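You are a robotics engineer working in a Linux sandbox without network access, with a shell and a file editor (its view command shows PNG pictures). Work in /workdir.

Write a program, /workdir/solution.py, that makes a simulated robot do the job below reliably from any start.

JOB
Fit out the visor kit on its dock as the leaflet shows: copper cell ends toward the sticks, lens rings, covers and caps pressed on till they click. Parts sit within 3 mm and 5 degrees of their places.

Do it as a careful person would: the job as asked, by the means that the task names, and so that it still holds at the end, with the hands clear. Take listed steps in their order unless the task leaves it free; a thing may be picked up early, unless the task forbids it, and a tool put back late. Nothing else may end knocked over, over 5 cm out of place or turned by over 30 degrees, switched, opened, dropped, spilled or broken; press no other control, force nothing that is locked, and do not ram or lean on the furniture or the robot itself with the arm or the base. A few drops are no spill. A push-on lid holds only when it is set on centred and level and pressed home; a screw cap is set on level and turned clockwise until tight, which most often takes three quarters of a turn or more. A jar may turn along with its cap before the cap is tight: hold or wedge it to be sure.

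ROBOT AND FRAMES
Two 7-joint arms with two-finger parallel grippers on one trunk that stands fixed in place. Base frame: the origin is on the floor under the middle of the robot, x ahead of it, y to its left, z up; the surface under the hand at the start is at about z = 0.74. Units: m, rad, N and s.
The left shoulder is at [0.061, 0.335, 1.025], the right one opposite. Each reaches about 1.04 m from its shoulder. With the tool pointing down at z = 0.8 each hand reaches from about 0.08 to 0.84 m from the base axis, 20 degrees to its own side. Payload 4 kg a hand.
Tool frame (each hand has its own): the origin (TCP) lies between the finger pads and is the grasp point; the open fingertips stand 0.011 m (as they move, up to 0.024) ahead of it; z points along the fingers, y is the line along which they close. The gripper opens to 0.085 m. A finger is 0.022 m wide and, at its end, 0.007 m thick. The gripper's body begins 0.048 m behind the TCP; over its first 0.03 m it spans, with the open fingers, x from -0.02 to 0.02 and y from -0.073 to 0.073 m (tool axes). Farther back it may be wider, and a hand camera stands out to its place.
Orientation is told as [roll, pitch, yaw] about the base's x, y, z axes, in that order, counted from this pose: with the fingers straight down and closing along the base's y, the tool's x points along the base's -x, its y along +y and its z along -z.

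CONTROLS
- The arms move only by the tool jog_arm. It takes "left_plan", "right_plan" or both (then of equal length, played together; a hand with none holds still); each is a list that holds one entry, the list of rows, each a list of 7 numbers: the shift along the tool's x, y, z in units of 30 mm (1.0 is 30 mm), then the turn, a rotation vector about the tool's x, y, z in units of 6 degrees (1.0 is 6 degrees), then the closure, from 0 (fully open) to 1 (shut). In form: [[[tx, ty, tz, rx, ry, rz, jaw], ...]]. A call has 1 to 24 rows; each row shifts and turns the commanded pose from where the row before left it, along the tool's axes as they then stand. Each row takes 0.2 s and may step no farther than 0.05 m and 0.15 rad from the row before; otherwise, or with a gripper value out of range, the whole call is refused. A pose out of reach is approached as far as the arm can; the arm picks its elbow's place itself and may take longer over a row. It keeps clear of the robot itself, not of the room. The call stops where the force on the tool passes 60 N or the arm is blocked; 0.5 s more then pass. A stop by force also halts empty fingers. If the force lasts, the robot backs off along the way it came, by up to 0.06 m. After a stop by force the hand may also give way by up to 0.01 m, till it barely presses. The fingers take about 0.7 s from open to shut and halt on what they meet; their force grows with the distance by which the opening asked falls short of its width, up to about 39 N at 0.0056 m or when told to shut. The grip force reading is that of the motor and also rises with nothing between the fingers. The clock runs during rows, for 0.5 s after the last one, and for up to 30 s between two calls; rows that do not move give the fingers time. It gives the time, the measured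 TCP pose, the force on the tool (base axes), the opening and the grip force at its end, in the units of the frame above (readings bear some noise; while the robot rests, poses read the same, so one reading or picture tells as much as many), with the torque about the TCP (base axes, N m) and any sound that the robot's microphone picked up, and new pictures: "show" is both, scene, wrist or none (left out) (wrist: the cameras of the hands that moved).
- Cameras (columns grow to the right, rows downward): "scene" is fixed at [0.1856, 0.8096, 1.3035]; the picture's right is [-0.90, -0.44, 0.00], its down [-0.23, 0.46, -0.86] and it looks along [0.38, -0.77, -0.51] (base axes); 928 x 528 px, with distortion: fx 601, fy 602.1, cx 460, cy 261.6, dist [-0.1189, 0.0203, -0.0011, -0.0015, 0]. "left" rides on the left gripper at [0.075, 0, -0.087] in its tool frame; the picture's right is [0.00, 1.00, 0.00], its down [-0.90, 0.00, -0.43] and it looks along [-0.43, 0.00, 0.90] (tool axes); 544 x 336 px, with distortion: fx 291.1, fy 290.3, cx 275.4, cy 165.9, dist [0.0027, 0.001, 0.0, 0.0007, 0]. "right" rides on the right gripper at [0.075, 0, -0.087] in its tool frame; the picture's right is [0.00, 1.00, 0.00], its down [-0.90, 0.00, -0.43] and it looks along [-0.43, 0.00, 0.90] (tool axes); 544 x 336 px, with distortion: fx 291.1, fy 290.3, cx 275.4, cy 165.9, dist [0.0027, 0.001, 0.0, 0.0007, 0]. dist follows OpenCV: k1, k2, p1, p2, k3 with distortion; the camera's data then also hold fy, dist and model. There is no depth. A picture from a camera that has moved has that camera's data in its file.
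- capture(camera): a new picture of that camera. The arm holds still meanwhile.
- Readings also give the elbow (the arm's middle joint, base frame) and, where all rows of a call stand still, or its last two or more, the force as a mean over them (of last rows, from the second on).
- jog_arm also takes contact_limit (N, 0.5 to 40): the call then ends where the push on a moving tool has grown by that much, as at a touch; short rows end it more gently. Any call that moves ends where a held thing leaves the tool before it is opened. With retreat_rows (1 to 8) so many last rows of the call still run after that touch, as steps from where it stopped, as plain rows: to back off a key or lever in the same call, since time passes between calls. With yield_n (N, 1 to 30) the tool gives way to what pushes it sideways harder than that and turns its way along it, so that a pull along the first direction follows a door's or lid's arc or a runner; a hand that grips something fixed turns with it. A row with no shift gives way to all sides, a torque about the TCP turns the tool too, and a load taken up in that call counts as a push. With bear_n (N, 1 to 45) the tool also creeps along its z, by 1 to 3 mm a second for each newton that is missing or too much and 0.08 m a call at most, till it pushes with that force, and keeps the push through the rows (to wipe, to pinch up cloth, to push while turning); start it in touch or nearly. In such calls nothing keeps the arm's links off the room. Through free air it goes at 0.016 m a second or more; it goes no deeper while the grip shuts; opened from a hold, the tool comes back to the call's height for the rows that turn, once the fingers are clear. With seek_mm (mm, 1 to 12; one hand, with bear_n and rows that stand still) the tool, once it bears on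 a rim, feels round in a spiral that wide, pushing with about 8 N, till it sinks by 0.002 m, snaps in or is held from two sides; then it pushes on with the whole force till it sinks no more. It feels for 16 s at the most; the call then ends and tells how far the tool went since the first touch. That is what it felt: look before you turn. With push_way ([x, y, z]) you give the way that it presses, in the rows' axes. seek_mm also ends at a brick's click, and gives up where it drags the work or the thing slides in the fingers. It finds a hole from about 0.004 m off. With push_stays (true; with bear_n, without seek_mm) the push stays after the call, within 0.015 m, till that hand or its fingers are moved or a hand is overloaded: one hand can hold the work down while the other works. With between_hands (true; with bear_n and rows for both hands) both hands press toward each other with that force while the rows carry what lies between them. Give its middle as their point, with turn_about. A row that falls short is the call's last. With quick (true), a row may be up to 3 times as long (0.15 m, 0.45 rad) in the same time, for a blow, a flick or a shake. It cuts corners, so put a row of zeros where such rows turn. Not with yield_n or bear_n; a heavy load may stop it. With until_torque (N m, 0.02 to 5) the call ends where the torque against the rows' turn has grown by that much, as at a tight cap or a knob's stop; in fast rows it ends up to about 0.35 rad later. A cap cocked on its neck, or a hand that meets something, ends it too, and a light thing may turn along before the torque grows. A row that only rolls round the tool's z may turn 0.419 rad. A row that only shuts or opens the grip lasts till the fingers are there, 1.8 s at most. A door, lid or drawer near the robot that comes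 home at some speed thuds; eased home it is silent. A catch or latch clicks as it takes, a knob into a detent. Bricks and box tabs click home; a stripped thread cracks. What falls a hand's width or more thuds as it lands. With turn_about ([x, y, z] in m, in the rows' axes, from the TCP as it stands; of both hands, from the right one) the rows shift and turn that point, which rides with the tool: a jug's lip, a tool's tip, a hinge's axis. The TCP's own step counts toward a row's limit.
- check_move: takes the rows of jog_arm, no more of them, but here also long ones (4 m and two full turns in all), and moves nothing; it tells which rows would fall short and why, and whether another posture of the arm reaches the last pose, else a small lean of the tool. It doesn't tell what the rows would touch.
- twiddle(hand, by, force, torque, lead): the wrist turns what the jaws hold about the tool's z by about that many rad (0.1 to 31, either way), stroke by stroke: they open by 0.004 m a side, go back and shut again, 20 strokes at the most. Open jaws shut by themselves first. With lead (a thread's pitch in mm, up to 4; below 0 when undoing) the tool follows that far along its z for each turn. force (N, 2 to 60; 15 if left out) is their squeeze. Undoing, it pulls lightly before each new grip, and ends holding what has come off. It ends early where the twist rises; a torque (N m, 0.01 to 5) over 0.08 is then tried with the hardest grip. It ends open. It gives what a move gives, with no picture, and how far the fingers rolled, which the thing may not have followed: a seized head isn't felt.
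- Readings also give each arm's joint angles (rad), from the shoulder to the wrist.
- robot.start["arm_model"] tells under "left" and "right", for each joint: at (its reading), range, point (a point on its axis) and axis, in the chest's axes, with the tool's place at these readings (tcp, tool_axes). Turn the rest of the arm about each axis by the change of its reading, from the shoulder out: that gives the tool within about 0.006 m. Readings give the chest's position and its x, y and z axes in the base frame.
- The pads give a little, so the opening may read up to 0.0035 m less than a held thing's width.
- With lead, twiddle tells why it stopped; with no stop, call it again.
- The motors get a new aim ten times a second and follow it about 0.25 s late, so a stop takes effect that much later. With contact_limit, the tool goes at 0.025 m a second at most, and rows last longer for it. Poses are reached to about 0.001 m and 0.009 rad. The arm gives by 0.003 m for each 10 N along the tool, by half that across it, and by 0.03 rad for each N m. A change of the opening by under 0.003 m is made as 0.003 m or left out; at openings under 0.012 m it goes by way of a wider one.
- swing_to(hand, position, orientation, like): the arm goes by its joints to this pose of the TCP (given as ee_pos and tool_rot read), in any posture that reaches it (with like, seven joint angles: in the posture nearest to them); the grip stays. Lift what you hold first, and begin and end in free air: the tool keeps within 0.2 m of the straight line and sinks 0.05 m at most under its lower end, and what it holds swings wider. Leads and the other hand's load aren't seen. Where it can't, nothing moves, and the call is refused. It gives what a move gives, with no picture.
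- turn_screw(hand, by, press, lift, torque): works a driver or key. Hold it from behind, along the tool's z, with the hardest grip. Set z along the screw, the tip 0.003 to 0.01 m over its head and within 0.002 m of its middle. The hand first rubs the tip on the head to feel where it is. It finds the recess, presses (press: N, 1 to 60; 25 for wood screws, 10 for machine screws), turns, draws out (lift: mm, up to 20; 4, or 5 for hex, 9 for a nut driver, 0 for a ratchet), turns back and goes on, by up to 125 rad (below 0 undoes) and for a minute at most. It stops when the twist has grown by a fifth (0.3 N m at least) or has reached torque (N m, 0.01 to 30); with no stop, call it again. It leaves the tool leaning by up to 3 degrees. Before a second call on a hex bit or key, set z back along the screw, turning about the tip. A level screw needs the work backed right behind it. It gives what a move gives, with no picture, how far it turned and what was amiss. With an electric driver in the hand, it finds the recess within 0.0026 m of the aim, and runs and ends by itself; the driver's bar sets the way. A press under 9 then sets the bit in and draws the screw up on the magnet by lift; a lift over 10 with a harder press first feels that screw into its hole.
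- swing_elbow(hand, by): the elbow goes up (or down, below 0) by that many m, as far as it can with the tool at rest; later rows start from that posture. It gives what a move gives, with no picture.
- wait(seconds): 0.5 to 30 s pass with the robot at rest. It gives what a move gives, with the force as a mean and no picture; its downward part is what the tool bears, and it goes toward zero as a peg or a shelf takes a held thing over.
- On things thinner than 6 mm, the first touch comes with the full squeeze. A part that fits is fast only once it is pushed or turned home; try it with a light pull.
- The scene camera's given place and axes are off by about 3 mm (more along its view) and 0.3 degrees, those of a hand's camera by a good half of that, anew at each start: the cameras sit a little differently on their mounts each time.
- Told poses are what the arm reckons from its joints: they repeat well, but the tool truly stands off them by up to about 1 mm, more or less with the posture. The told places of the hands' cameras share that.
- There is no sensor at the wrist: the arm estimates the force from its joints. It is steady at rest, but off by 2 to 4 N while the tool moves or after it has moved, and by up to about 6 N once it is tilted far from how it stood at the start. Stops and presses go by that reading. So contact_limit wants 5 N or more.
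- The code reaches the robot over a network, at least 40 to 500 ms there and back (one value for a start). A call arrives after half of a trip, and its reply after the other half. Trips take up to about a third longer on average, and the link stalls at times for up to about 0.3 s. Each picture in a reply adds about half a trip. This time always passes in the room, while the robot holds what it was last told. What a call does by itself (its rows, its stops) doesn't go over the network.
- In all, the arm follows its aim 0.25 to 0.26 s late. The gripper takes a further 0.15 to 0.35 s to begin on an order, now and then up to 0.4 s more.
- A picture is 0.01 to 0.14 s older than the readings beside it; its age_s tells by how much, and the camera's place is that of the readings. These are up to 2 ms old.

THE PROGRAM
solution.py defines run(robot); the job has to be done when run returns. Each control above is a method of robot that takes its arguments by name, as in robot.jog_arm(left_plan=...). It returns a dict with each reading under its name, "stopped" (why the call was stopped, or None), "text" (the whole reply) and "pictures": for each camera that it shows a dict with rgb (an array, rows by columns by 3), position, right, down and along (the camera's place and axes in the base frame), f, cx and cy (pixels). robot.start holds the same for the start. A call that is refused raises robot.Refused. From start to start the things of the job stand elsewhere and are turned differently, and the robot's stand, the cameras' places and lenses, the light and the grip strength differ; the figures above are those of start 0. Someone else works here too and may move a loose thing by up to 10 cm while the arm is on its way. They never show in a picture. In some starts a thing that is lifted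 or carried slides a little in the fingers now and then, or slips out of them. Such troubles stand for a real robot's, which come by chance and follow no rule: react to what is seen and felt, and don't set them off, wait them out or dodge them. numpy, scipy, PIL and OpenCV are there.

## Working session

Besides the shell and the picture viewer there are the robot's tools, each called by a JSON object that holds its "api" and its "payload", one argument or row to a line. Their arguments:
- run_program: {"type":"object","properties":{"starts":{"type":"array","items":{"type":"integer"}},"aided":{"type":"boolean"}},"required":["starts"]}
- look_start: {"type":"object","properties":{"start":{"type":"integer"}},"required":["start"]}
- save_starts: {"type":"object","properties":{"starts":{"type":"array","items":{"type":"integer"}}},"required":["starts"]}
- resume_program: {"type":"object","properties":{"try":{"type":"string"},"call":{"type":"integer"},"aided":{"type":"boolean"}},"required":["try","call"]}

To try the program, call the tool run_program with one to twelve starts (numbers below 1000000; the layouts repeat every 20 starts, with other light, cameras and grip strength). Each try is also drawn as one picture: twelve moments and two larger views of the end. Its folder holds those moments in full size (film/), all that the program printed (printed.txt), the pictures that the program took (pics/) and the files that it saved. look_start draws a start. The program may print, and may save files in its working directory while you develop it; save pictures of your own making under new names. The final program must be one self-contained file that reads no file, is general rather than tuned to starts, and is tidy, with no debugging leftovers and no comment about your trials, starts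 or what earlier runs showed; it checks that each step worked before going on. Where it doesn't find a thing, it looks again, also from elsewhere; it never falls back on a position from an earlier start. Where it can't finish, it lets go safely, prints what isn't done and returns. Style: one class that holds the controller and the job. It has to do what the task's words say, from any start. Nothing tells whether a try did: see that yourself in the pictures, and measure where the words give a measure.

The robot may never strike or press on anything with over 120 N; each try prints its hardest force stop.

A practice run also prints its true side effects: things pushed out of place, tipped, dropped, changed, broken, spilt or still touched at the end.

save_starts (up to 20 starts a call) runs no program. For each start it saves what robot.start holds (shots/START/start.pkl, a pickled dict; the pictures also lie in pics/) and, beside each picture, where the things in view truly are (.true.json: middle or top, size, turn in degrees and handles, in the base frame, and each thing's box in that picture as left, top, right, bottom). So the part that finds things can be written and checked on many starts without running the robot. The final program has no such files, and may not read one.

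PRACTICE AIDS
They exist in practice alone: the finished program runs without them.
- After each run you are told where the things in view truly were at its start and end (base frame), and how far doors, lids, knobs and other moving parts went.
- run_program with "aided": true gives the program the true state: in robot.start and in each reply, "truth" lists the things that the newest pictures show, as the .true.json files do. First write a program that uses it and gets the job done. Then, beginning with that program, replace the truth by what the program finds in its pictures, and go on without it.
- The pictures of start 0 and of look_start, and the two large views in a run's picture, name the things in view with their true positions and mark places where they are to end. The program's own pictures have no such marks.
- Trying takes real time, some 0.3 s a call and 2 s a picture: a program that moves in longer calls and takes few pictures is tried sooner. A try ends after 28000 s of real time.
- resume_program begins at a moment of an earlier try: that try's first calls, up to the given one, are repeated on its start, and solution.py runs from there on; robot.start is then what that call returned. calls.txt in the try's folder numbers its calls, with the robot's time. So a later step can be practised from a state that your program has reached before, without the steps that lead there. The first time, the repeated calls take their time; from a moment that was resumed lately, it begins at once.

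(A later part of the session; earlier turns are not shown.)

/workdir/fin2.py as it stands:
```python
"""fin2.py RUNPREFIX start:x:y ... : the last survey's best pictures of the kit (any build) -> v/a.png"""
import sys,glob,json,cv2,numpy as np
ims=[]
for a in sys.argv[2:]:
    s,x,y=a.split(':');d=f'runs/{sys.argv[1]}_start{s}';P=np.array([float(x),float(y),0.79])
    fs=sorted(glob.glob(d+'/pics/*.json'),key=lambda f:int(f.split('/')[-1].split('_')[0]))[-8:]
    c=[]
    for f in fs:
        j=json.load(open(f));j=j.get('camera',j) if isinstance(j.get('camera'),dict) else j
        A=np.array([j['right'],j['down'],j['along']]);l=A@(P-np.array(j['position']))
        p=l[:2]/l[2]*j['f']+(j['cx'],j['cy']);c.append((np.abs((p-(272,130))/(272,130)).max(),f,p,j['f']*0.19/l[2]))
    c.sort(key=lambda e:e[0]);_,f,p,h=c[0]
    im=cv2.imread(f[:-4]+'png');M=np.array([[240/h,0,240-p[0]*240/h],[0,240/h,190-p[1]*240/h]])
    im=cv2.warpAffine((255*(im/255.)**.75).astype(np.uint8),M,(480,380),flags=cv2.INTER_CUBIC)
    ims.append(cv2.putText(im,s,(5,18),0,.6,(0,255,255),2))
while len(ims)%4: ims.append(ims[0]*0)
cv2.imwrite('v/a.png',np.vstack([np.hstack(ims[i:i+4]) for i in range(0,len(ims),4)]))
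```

{"api": "run_program", "payload": {
  "starts": [410,411,412,413,414,415,416,417,418,419],
  "aided": false
}}

```text
start 410: the program ran to its end; ended at 1092 s after 571 calls; force stops 0; side effects: none; picture: runs/028_start410/film.png
truly, at the start (base frame, m): charging dock middle [0.572, 0.022, 0.761], turned -90.0 degrees; trial visor middle [0.72, 0.118, 0.777], turned -88.0 degrees; face pad middle [0.732, -0.088, 0.762], turned -90.0 degrees; power pack middle [0.715, -0.288, 0.773], turned -20.0 degrees; control wand middle [0.565, 0.244, 0.764], turned -94.0 degrees; battery cell middle [0.558, 0.425, 0.747], turned -34.0 degrees; control wand middle [0.565, -0.2, 0.764], turned -86.0 degrees; battery cell middle [0.708, -0.226, 0.756], turned 56.0 degrees; blue lens ring middle [0.539, -0.334, 0.756], turned -2.0 degrees; cell cover middle [0.508, 0.396, 0.751], turned 121.0 degrees; stick cap middle [0.765, 0.259, 0.756], turned 175.0 degrees; red lens ring middle [0.754, 0.32, 0.756], turned 42.0 degrees; cell cover middle [0.629, -0.358, 0.752], turned 80.0 degrees; stick cap middle [0.801, -0.298, 0.749], turned -94.0 degrees; visor kit board middle [0.64, 0.022, 0.75], turned -90.0 degrees
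truly, at the end (base frame, m): charging dock middle [0.573, 0.02, 0.761], turned -90.0 degrees; trial visor middle [0.595, 0.02, 0.791], turned -90.0 degrees; face pad middle [0.595, 0.02, 0.822], turned -90.0 degrees; power pack middle [0.521, 0.02, 0.787], turned -90.0 degrees; control wand middle [0.573, 0.149, 0.778], turned -90.0 degrees; control wand middle [0.572, -0.11, 0.778], turned -90.0 degrees; blue lens ring middle [0.597, 0.052, 0.819], turned -64.0 degrees; cell cover middle [0.544, -0.11, 0.789], turned 90.0 degrees; stick cap middle [0.615, 0.149, 0.793], turned -81.0 degrees; red lens ring middle [0.597, -0.012, 0.819], turned -16.0 degrees; cell cover middle [0.545, 0.149, 0.789], turned 91.0 degrees; visor kit board middle [0.641, 0.021, 0.75], turned -90.0 degrees
The kit is fitted out.

start 411: the program ran to its end; ended at 987 s after 585 calls; force stops 0; side effects: none; picture: runs/028_start411/film.png
truly, at the start (base frame, m): charging dock middle [0.572, 0.022, 0.761], turned -90.0 degrees; trial visor middle [0.732, 0.127, 0.777], turned -90.0 degrees; face pad middle [0.732, -0.088, 0.762], turned -90.0 degrees; power pack middle [0.746, -0.313, 0.773], turned -162.0 degrees; control wand middle [0.587, 0.241, 0.764], turned -97.0 degrees; battery cell middle [0.599, 0.32, 0.756], turned 46.0 degrees; control wand middle [0.483, -0.198, 0.764], turned 98.0 degrees; battery cell middle [0.623, -0.226, 0.756], turned -134.0 degrees; blue lens ring middle [0.718, -0.224, 0.756], turned 9.0 degrees; cell cover middle [0.486, 0.339, 0.754], turned 56.0 degrees; stick cap middle [0.734, 0.278, 0.756], turned -135.0 degrees; red lens ring middle [0.777, 0.36, 0.756], turned -113.0 degrees; cell cover middle [0.508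, -0.345, 0.755], turned 40.0 degrees; stick cap middle [0.574, -0.347, 0.756], turned 12.0 degrees; visor kit board middle [0.64, 0.022, 0.75], turned -90.0 degrees
truly, at the end (base frame, m): charging dock middle [0.573, 0.022, 0.761], turned -90.0 degrees; trial visor middle [0.596, 0.023, 0.791], turned -90.0 degrees; face pad middle [0.596, 0.023, 0.822], turned -90.0 degrees; power pack middle [0.52, 0.022, 0.787], turned -90.0 degrees; control wand middle [0.574, -0.108, 0.778], turned -90.0 degrees; control wand middle [0.574, 0.153, 0.778], turned -90.0 degrees; blue lens ring middle [0.598, 0.055, 0.819], turned -26.0 degrees; cell cover middle [0.546, -0.108, 0.789], turned -90.0 degrees; stick cap middle [0.616, 0.153, 0.793], turned 135.0 degrees; red lens ring middle [0.598, -0.009, 0.819], turned -16.0 degrees; cell cover middle [0.546, 0.153, 0.789], turned -90.0 degrees; visor kit board middle [0.641, 0.022, 0.75], turned -90.0 degrees
Trying again: the wand slipped out of the fingers.
Trying again: the cover slipped out of the fingers.
The kit is fitted out.

start 412: the program ran to its end; ended at 960 s after 502 calls; force stops 0; side effects: none; picture: runs/028_start412/film.png
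truly, at the start (base frame, m): charging dock middle [0.487, -0.055, 0.759], turned 175.0 degrees; trial visor middle [0.687, 0.128, 0.777], turned -11.0 degrees; face pad middle [0.732, -0.088, 0.762], turned -90.0 degrees; power pack middle [0.785, -0.268, 0.773], turned -55.0 degrees; control wand middle [0.511, 0.153, 0.764], turned -137.0 degrees; battery cell middle [0.614, 0.37, 0.756], turned 83.0 degrees; control wand middle [0.565, -0.2, 0.764], turned -86.0 degrees; battery cell middle [0.62, -0.303, 0.761], turned 90.0 degrees; blue lens ring middle [0.688, -0.253, 0.756], turned -178.0 degrees; cell cover middle [0.482, 0.332, 0.752], turned 0.0 degrees; stick cap middle [0.717, 0.253, 0.756], turned 81.0 degrees; red lens ring middle [0.796, 0.314, 0.754], turned 100.0 degrees; cell cover middle [0.498, -0.349, 0.753], turned -4.0 degrees; stick cap middle [0.752, -0.343, 0.756], turned 117.0 degrees; visor kit board middle [0.64, 0.022, 0.75], turned -90.0 degrees; visor kit leaflet middle [0.91, 0.04, 0.873], turned -89.0 degrees
truly, at the end (base frame, m): charging dock middle [0.487, -0.055, 0.759], turned 175.0 degrees; trial visor middle [0.484, -0.077, 0.789], turned 175.0 degrees; face pad middle [0.482, -0.076, 0.82], turned 175.0 degrees; power pack middle [0.491, -0.002, 0.785], turned -5.0 degrees; control wand middle [0.615, -0.067, 0.782], turned 175.0 degrees; control wand middle [0.357, -0.043, 0.771], turned 175.0 degrees; blue lens ring middle [0.514, -0.081, 0.818], turned 71.0 degrees; cell cover middle [0.617, -0.039, 0.793], turned 176.0 degrees; stick cap middle [0.611, -0.109, 0.796], turned 33.0 degrees; red lens ring middle [0.45, -0.076, 0.815], turned -60.0 degrees; cell cover middle [0.359, -0.015, 0.781], turned 175.0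 degrees; stick cap middle [0.352, -0.085, 0.785], turned 130.0 degrees; visor kit board middle [0.64, 0.022, 0.75], turned -90.0 degrees
The kit is fitted out.

start 413: the program ran to its end; ended at 868 s after 489 calls; force stops 0; side effects: none; picture: runs/028_start413/film.png
truly, at the start (base frame, m): charging dock middle [0.628, -0.013, 0.761], turned -89.0 degrees; trial visor middle [0.787, 0.094, 0.777], turned -89.0 degrees; face pad middle [0.789, -0.121, 0.762], turned -89.0 degrees; power pack middle [0.534, -0.373, 0.764], turned 92.0 degrees; control wand middle [0.543, 0.207, 0.765], turned 104.0 degrees; battery cell middle [0.756, 0.306, 0.756], turned 68.0 degrees; control wand middle [0.623, -0.235, 0.764], turned -85.0 degrees; battery cell middle [0.603, -0.3, 0.756], turned -131.0 degrees; blue lens ring middle [0.744, -0.261, 0.756], turned -89.0 degrees; cell cover middle [0.544, 0.301, 0.755], turned -137.0 degrees; stick cap middle [0.718, 0.22, 0.756], turned 179.0 degrees; red lens ring middle [0.823, 0.305, 0.756], turned -86.0 degrees; cell cover middle [0.624, -0.378, 0.755], turned 9.0 degrees; stick cap middle [0.829, -0.255, 0.756], turned -73.0 degrees; visor kit board middle [0.696, -0.012, 0.75], turned -89.0 degrees
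truly, at the end (base frame, m): charging dock middle [0.629, -0.013, 0.761], turned -89.0 degrees; trial visor middle [0.652, -0.013, 0.791], turned -89.0 degrees; face pad middle [0.652, -0.013, 0.822], turned -90.0 degrees; power pack middle [0.577, -0.014, 0.787], turned 91.0 degrees; control wand middle [0.628, 0.117, 0.778], turned -90.0 degrees; control wand middle [0.631, -0.142, 0.778], turned -89.0 degrees; blue lens ring middle [0.654, 0.019, 0.819], turned 4.0 degrees; cell cover middle [0.6, 0.117, 0.789], turned -90.0 degrees; stick cap middle [0.67, 0.117, 0.793], turned 87.0 degrees; red lens ring middle [0.655, -0.045, 0.819], turned 179.0 degrees; cell cover middle [0.603, -0.143, 0.789], turned 90.0 degrees; visor kit board middle [0.697, -0.012, 0.75], turned -89.0 degrees
The kit is fitted out.

start 414: the program ran to its end; ended at 893 s after 510 calls; force stops 0; side effects: none; picture: runs/028_start414/film.png
truly, at the start (base frame, m): charging dock middle [0.502, 0.069, 0.76], turned -128.0 degrees; trial visor middle [0.732, 0.127, 0.777], turned -90.0 degrees; face pad middle [0.732, -0.088, 0.762], turned -90.0 degrees; power pack middle [0.693, -0.3, 0.773], turned -145.0 degrees; control wand middle [0.581, 0.309, 0.764], turned -106.0 degrees; battery cell middle [0.588, 0.38, 0.756], turned 100.0 degrees; control wand middle [0.565, -0.2, 0.764], turned -86.0 degrees; battery cell middle [0.786, -0.296, 0.756], turned -178.0 degrees; blue lens ring middle [0.685, -0.228, 0.756], turned -90.0 degrees; cell cover middle [0.675, 0.398, 0.753], turned 107.0 degrees; stick cap middle [0.499, 0.388, 0.756], turned -103.0 degrees; red lens ring middle [0.763, 0.294, 0.756], turned -83.0 degrees; cell cover middle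 [0.548, -0.337, 0.755], turned -115.0 degrees; stick cap middle [0.539, -0.252, 0.756], turned 130.0 degrees; visor kit board middle [0.64, 0.022, 0.75], turned -90.0 degrees
truly, at the end (base frame, m): charging dock middle [0.503, 0.07, 0.76], turned -127.0 degrees; trial visor middle [0.519, 0.058, 0.791], turned -127.0 degrees; face pad middle [0.518, 0.058, 0.821], turned -127.0 degrees; power pack middle [0.461, 0.103, 0.784], turned -127.0 degrees; control wand middle [0.581, 0.173, 0.78], turned -127.0 degrees; control wand middle [0.424, -0.034, 0.774], turned -127.0 degrees; blue lens ring middle [0.539, 0.082, 0.819], turned -156.0 degrees; cell cover middle [0.558, 0.19, 0.79], turned 52.0 degrees; stick cap middle [0.613, 0.148, 0.796], turned -99.0 degrees; red lens ring middle [0.5, 0.031, 0.817], turned 125.0 degrees; cell cover middle [0.401, -0.017, 0.783], turned -127.0 degrees; stick cap middle [0.456, -0.059, 0.79], turned 49.0 degrees; visor kit board middle [0.641, 0.022, 0.75], turned -90.0 degrees
The kit is fitted out.

start 415: the program ran to its end; ended at 740 s after 477 calls; force stops 0; side effects: none; picture: runs/028_start415/film.png
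truly, at the start (base frame, m): charging dock middle [0.493, -0.037, 0.759], turned 83.0 degrees; trial visor middle [0.732, 0.077, 0.777], turned -90.0 degrees; face pad middle [0.732, -0.138, 0.762], turned -90.0 degrees; power pack middle [0.768, -0.261, 0.773], turned -10.0 degrees; control wand middle [0.565, 0.194, 0.764], turned -94.0 degrees; battery cell middle [0.699, 0.347, 0.755], turned -2.0 degrees; control wand middle [0.503, -0.267, 0.764], turned -89.0 degrees; battery cell middle [0.622, -0.421, 0.747], turned -100.0 degrees; blue lens ring middle [0.685, -0.278, 0.756], turned -90.0 degrees; cell cover middle [0.531, 0.34, 0.755], turned 162.0 degrees; stick cap middle [0.777, 0.299, 0.756], turned -72.0 degrees; red lens ring middle [0.686, 0.23, 0.756], turned -118.0 degrees; cell cover middle [0.519, -0.337, 0.755], turned -57.0 degrees; stick cap middle [0.781, -0.379, 0.756], turned 25.0 degrees; visor kit board middle [0.64, -0.028, 0.75], turned -90.0 degrees; visor kit leaflet middle [0.915, -0.028, 0.873], turned -90.0 degrees
truly, at the end (base frame, m): charging dock middle [0.495, -0.037, 0.759], turned 83.0 degrees; trial visor middle [0.47, -0.034, 0.788], turned 83.0 degrees; face pad middle [0.469, -0.033, 0.819], turned 83.0 degrees; power pack middle [0.545, -0.044, 0.788], turned -97.0 degrees; control wand middle [0.479, -0.166, 0.776], turned 83.0 degrees; control wand middle [0.51, 0.092, 0.778], turned 83.0 degrees; blue lens ring middle [0.463, -0.065, 0.815], turned -127.0 degrees; cell cover middle [0.537, 0.089, 0.79], turned 83.0 degrees; stick cap middle [0.468, 0.097, 0.79], turned 146.0 degrees; red lens ring middle [0.471, -0.002, 0.816], turned -151.0 degrees; cell cover middle [0.506, -0.169, 0.788], turned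 -98.0 degrees; stick cap middle [0.436, -0.161, 0.788], turned 152.0 degrees; visor kit board middle [0.641, -0.028, 0.75], turned -90.0 degrees
The kit is fitted out.

start 416: the program ran to its end; ended at 947 s after 555 calls; force stops 0; side effects: none; picture: runs/028_start416/film.png
truly, at the start (base frame, m): charging dock middle [0.572, -0.078, 0.761], turned -90.0 degrees; trial visor middle [0.732, 0.027, 0.777], turned -90.0 degrees; face pad middle [0.732, -0.188, 0.762], turned -90.0 degrees; power pack middle [0.653, -0.465, 0.77], turned 49.0 degrees; control wand middle [0.484, 0.258, 0.764], turned -101.0 degrees; battery cell middle [0.583, 0.261, 0.756], turned 26.0 degrees; control wand middle [0.565, -0.3, 0.764], turned -86.0 degrees; battery cell middle [0.579, -0.387, 0.756], turned -81.0 degrees; blue lens ring middle [0.795, -0.383, 0.754], turned -18.0 degrees; cell cover middle [0.741, 0.178, 0.755], turned -74.0 degrees; stick cap middle [0.595, 0.16, 0.756], turned 153.0 degrees; red lens ring middle [0.751, 0.274, 0.756], turned 143.0 degrees; cell cover middle [0.502, -0.375, 0.755], turned 44.0 degrees; stick cap middle [0.584, -0.475, 0.747], turned -15.0 degrees; visor kit board middle [0.64, -0.078, 0.75], turned -90.0 degrees
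truly, at the end (base frame, m): charging dock middle [0.573, -0.078, 0.761], turned -90.0 degrees; trial visor middle [0.595, -0.078, 0.791], turned -90.0 degrees; face pad middle [0.595, -0.079, 0.822], turned -90.0 degrees; power pack middle [0.52, -0.078, 0.787], turned 90.0 degrees; control wand middle [0.573, -0.208, 0.778], turned -90.0 degrees; control wand middle [0.573, 0.052, 0.778], turned -90.0 degrees; blue lens ring middle [0.597, -0.046, 0.819], turned 75.0 degrees; cell cover middle [0.545, -0.209, 0.789], turned -89.0 degrees; stick cap middle [0.615, 0.052, 0.793], turned -165.0 degrees; red lens ring middle [0.597, -0.11, 0.819], turned 105.0 degrees; cell cover middle [0.545, 0.052, 0.789], turned 90.0 degrees; visor kit board middle [0.641, -0.078, 0.75], turned -90.0 degrees
Trying again: the cover slipped out of the fingers.
The kit is fitted out.

start 417: the program ran to its end; ended at 899 s after 545 calls; force stops 0; side effects: none; picture: runs/028_start417/film.png
truly, at the start (base frame, m): charging dock middle [0.569, 0.093, 0.761], turned -91.0 degrees; trial visor middle [0.73, 0.196, 0.777], turned -91.0 degrees; face pad middle [0.728, -0.019, 0.762], turned -91.0 degrees; power pack middle [0.709, -0.218, 0.773], turned -21.0 degrees; control wand middle [0.564, 0.315, 0.764], turned -95.0 degrees; battery cell middle [0.798, 0.378, 0.754], turned 87.0 degrees; control wand middle [0.62, -0.156, 0.764], turned -163.0 degrees; battery cell middle [0.607, -0.278, 0.756], turned 157.0 degrees; blue lens ring middle [0.765, -0.284, 0.754], turned 92.0 degrees; cell cover middle [0.556, 0.433, 0.755], turned 171.0 degrees; stick cap middle [0.786, 0.333, 0.756], turned -90.0 degrees; red lens ring middle [0.705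, 0.36, 0.756], turned 15.0 degrees; cell cover middle [0.533, -0.141, 0.755], turned 133.0 degrees; stick cap middle [0.699, -0.155, 0.756], turned 95.0 degrees; visor kit board middle [0.637, 0.092, 0.75], turned -91.0 degrees
truly, at the end (base frame, m): charging dock middle [0.571, 0.093, 0.761], turned -91.0 degrees; trial visor middle [0.593, 0.093, 0.791], turned -91.0 degrees; face pad middle [0.593, 0.093, 0.822], turned -91.0 degrees; power pack middle [0.518, 0.094, 0.787], turned -90.0 degrees; control wand middle [0.573, 0.223, 0.778], turned -90.0 degrees; control wand middle [0.569, -0.037, 0.778], turned -90.0 degrees; blue lens ring middle [0.595, 0.125, 0.819], turned -133.0 degrees; cell cover middle [0.545, 0.223, 0.789], turned 90.0 degrees; stick cap middle [0.615, 0.223, 0.793], turned 180.0 degrees; red lens ring middle [0.594, 0.061, 0.819], turned 46.0 degrees; cell cover middle [0.541, -0.037, 0.789], turned 90.0 degrees; visor kit board middle [0.638, 0.092, 0.75], turned -91.0 degrees
Trying again: the cell is not where it was.
The kit is fitted out.

start 418: the program ran to its end; ended at 938 s after 521 calls; force stops 0; side effects: none; picture: runs/028_start418/film.png
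truly, at the start (base frame, m): charging dock middle [0.572, 0.122, 0.761], turned -90.0 degrees; trial visor middle [0.732, 0.227, 0.777], turned -90.0 degrees; face pad middle [0.732, 0.012, 0.762], turned -90.0 degrees; power pack middle [0.612, -0.247, 0.773], turned 21.0 degrees; control wand middle [0.539, 0.373, 0.764], turned -118.0 degrees; battery cell middle [0.648, 0.48, 0.756], turned 57.0 degrees; control wand middle [0.565, -0.1, 0.764], turned -86.0 degrees; battery cell middle [0.682, -0.178, 0.756], turned 34.0 degrees; blue lens ring middle [0.782, -0.16, 0.756], turned 143.0 degrees; cell cover middle [0.552, 0.501, 0.753], turned -119.0 degrees; stick cap middle [0.735, 0.349, 0.756], turned -119.0 degrees; red lens ring middle [0.775, 0.437, 0.756], turned 104.0 degrees; cell cover middle [0.482, -0.218, 0.752], turned 7.0 degrees; stick cap middle [0.75, -0.26, 0.749], turned -180.0 degrees; visor kit board middle [0.64, 0.122, 0.75], turned -90.0 degrees
truly, at the end (base frame, m): charging dock middle [0.573, 0.122, 0.761], turned -90.0 degrees; trial visor middle [0.596, 0.123, 0.791], turned -90.0 degrees; face pad middle [0.596, 0.123, 0.822], turned -90.0 degrees; power pack middle [0.52, 0.122, 0.787], turned 90.0 degrees; control wand middle [0.574, 0.252, 0.778], turned -90.0 degrees; control wand middle [0.574, -0.008, 0.778], turned -90.0 degrees; blue lens ring middle [0.598, 0.155, 0.819], turned -155.0 degrees; cell cover middle [0.546, 0.252, 0.789], turned -89.0 degrees; stick cap middle [0.616, 0.252, 0.793], turned 148.0 degrees; red lens ring middle [0.598, 0.091, 0.819], turned -165.0 degrees; cell cover middle [0.546, -0.008, 0.789], turned -90.0 degrees; visor kit board middle [0.641, 0.122, 0.75], turned -90.0 degrees
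The kit is fitted out.

start 419: the program ran to its end; ended at 829 s after 515 calls; force stops 0; side effects: none; picture: runs/028_start419/film.png
truly, at the start (base frame, m): charging dock middle [0.54, -0.004, 0.759], turned -163.0 degrees; trial visor middle [0.782, 0.127, 0.777], turned -90.0 degrees; face pad middle [0.782, -0.088, 0.762], turned -90.0 degrees; power pack middle [0.764, -0.345, 0.773], turned 44.0 degrees; control wand middle [0.608, 0.201, 0.764], turned -109.0 degrees; battery cell middle [0.544, 0.291, 0.756], turned -26.0 degrees; control wand middle [0.615, -0.2, 0.764], turned -86.0 degrees; battery cell middle [0.542, -0.322, 0.756], turned 52.0 degrees; blue lens ring middle [0.735, -0.228, 0.756], turned -90.0 degrees; cell cover middle [0.75, 0.278, 0.755], turned 169.0 degrees; stick cap middle [0.64, 0.297, 0.756], turned 8.0 degrees; red lens ring middle [0.845, 0.325, 0.754], turned -62.0 degrees; cell cover middle [0.615, -0.357, 0.751], turned -92.0 degrees; stick cap middle [0.831, -0.315, 0.756], turned -148.0 degrees; visor kit board middle [0.69, 0.022, 0.75], turned -90.0 degrees
truly, at the end (base frame, m): charging dock middle [0.542, -0.004, 0.759], turned -163.0 degrees; trial visor middle [0.549, -0.026, 0.79], turned -163.0 degrees; face pad middle [0.549, -0.026, 0.82], turned -163.0 degrees; power pack middle [0.527, 0.047, 0.785], turned 17.0 degrees; control wand middle [0.666, 0.033, 0.779], turned -163.0 degrees; control wand middle [0.418, -0.042, 0.774], turned -163.0 degrees; blue lens ring middle [0.58, -0.019, 0.818], turned -172.0 degrees; cell cover middle [0.658, 0.059, 0.789], turned 17.0 degrees; stick cap middle [0.43, -0.083, 0.789], turned -3.0 degrees; red lens ring middle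 [0.518, -0.037, 0.816], turned 153.0 degrees; cell cover middle [0.41, -0.016, 0.785], turned -163.0 degrees; stick cap middle [0.678, -0.008, 0.793], turned -117.0 degrees; visor kit board middle [0.691, 0.022, 0.75], turned -90.0 degrees
The kit is fitted out.
```

```bash
cd /workdir && A="410:.573:.02:-90 411:.573:.022:-90 412:.487:-.055:175 413:.629:-.013:-89 414:.503:.07:-127 415:.495:-.037:83 416:.573:-.078:-90 417:.571:.093:-91 418:.573:.122:-90 419:.542:-.004:-163"; python3 cells.py 028 $A; cp v/a.png v/b.png; python3 fin2.py 028 $(echo $A | sed -E 's/:-?[0-9]+( |$)/ /g')
```

```text
(no output)
```

View /workdir/v/a.png

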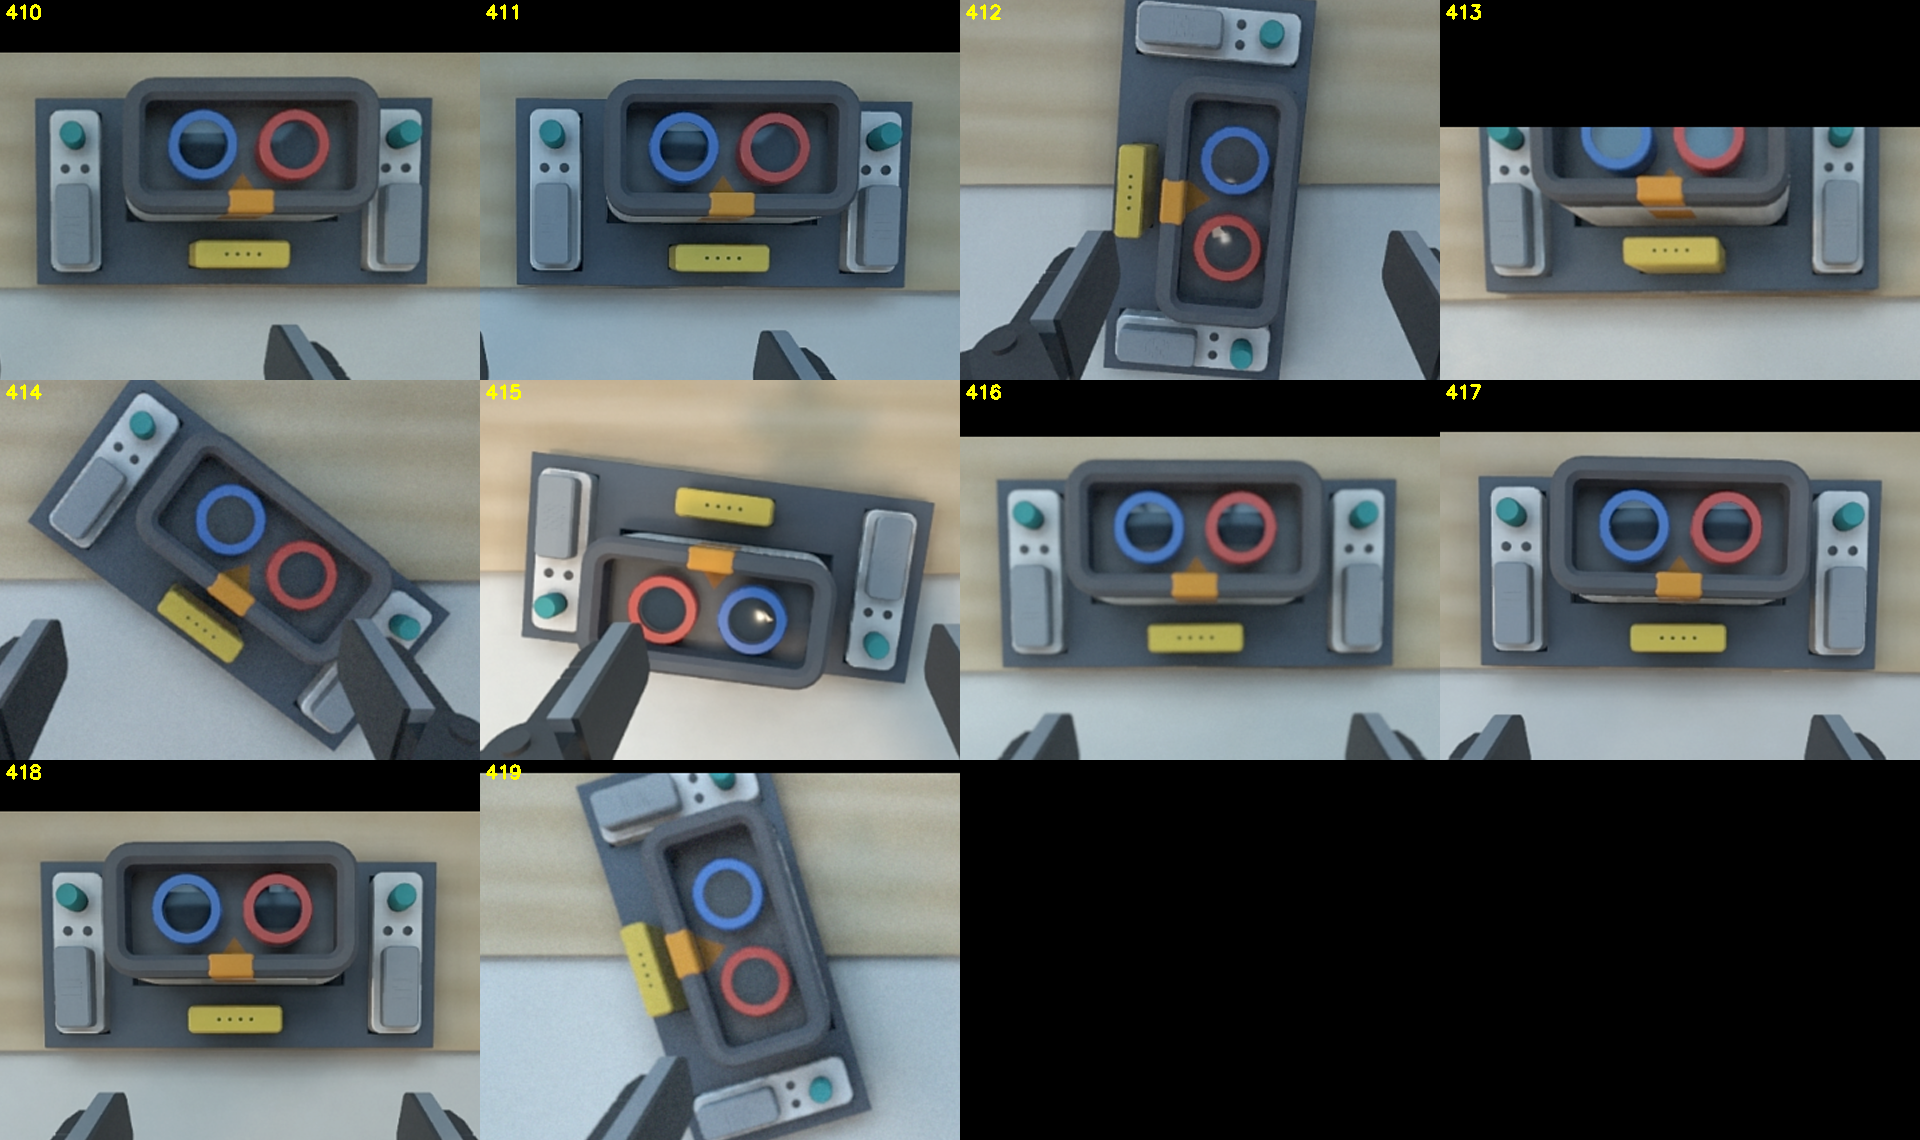

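View /workdir/v/b.png

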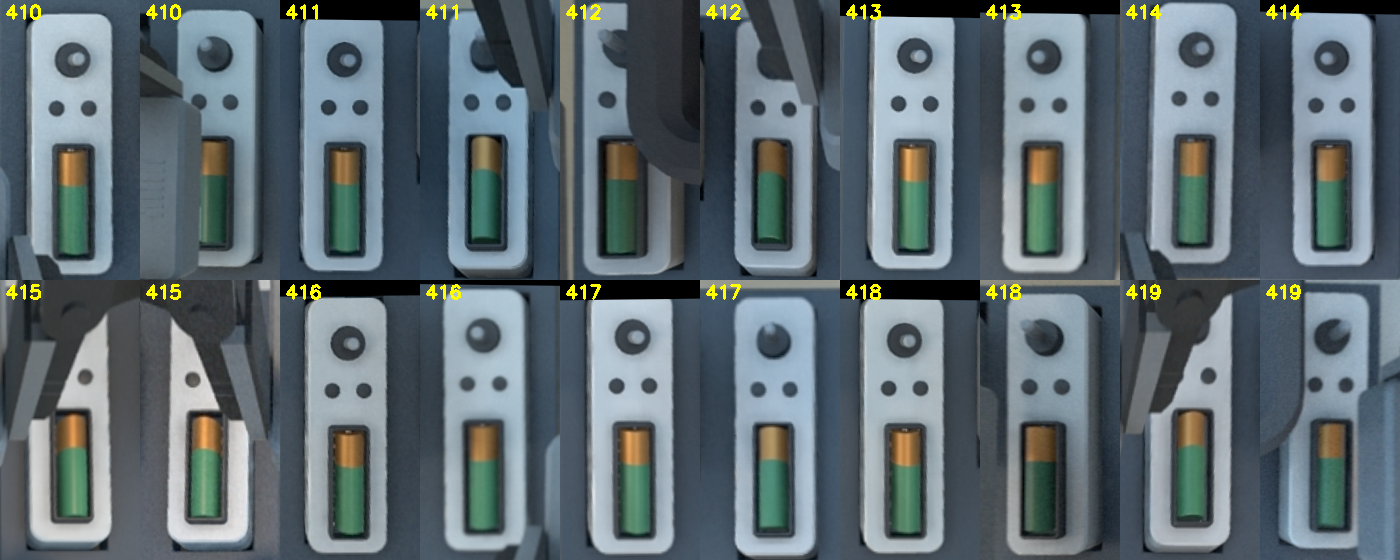

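```bash
cd /workdir; cat > leaf.py <<'EOF'
import glob,cv2,numpy as np
ims=[]
for d in sorted(glob.glob('runs/02[78]_start*')):
    im=cv2.imread(sorted(glob.glob(d+'/film/*.png'))[-1]);h,w=im.shape[:2]
    c=im[int(.14*h):int(.68*h),int(.03*w):int(.46*w)]
    c=cv2.resize(c,(400,285),interpolation=cv2.INTER_CUBIC).astype(float);c=255*(c/np.percentile(c,98,axis=(0,1))).clip(0,1)**.8
    ims.append(cv2.putText(c.astype(np.uint8),d[-3:],(5,18),0,.6,(0,255,255),2))
print(h,w)
cv2.imwrite('v/a.png',np.vstack([np.hstack(ims[i:i+5]) for i in range(0,20,5)]))
EOF
python3 leaf.py; cmp solution.py runs/028_start419/solution.py && cmp solution.py runs/027_start400/solution.py && echo same
```

```text
400 640
same
```

View /workdir/v/a.png

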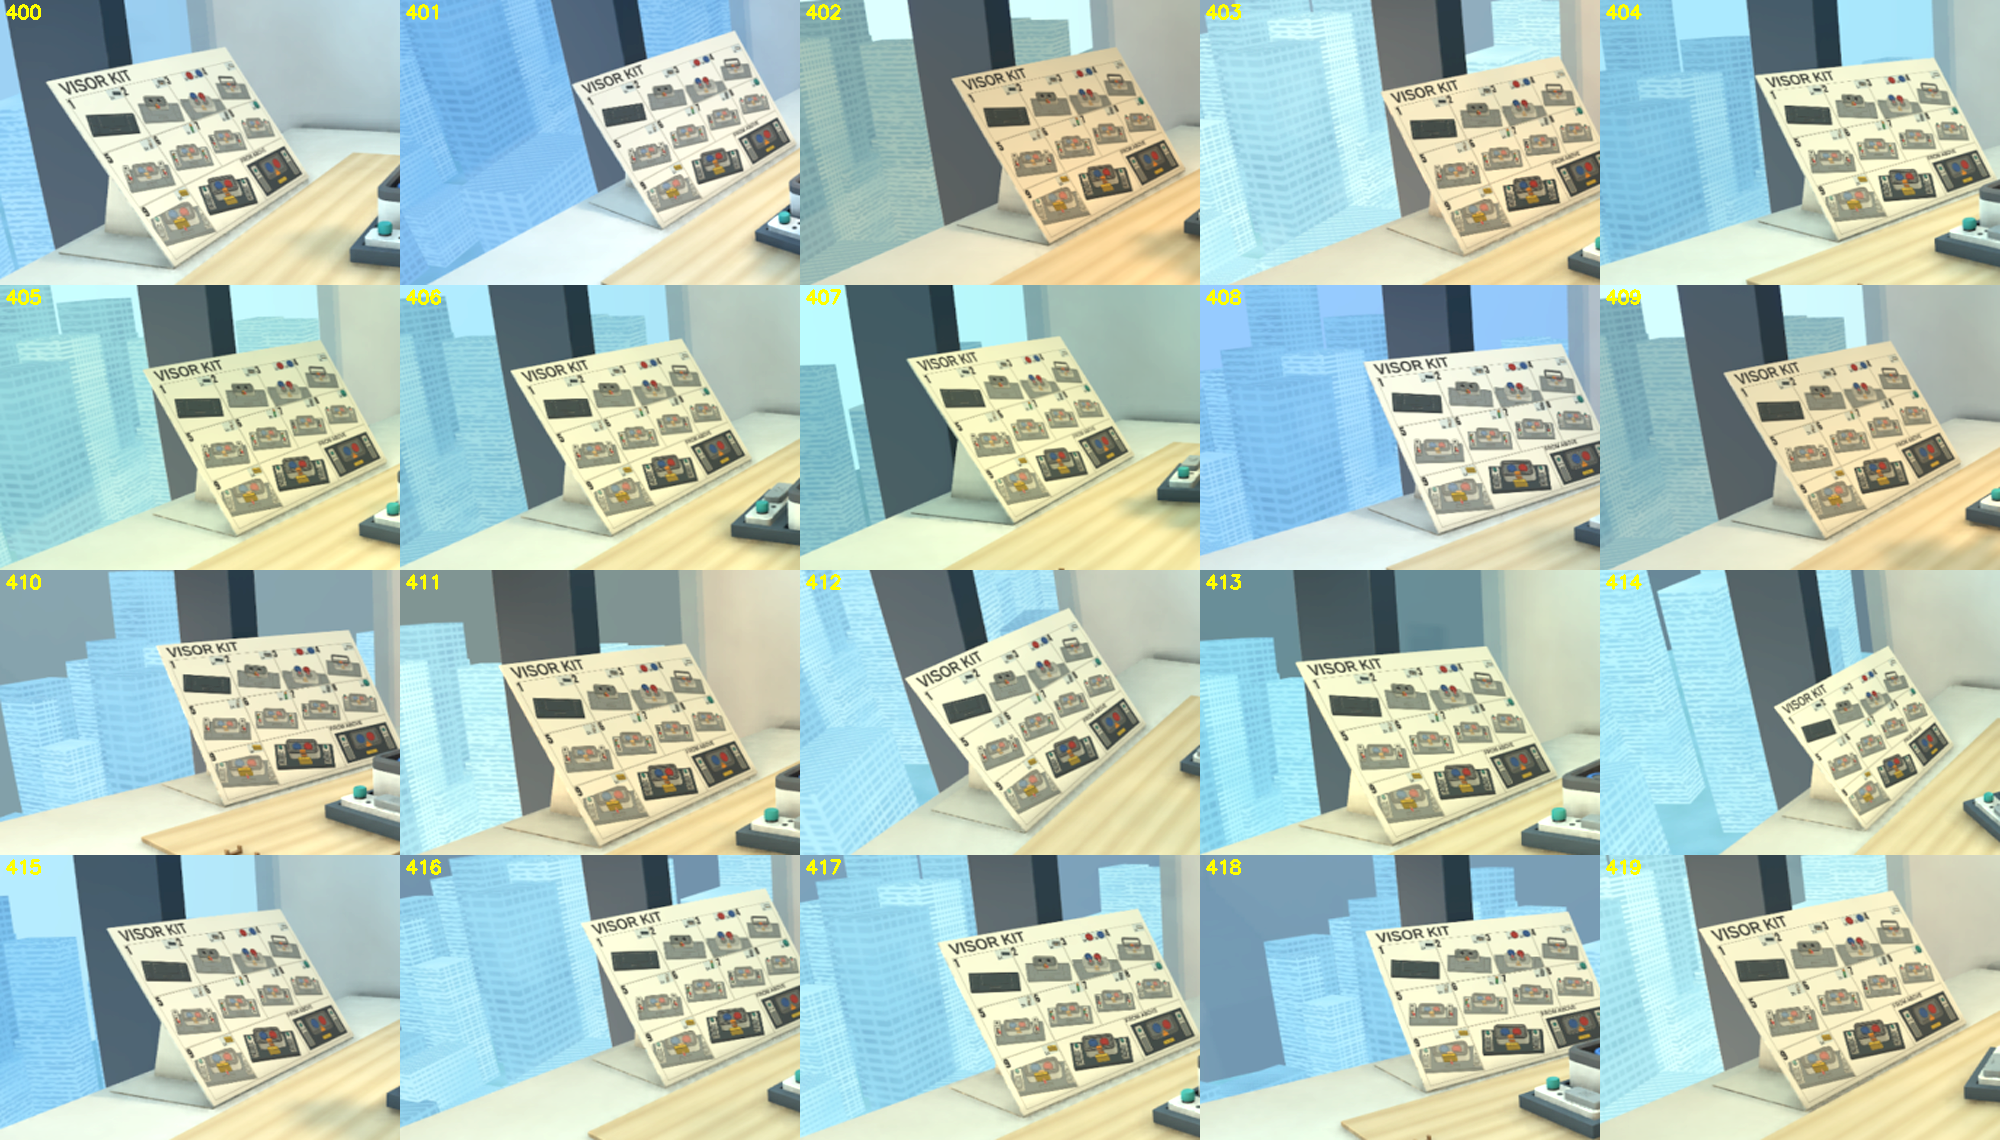

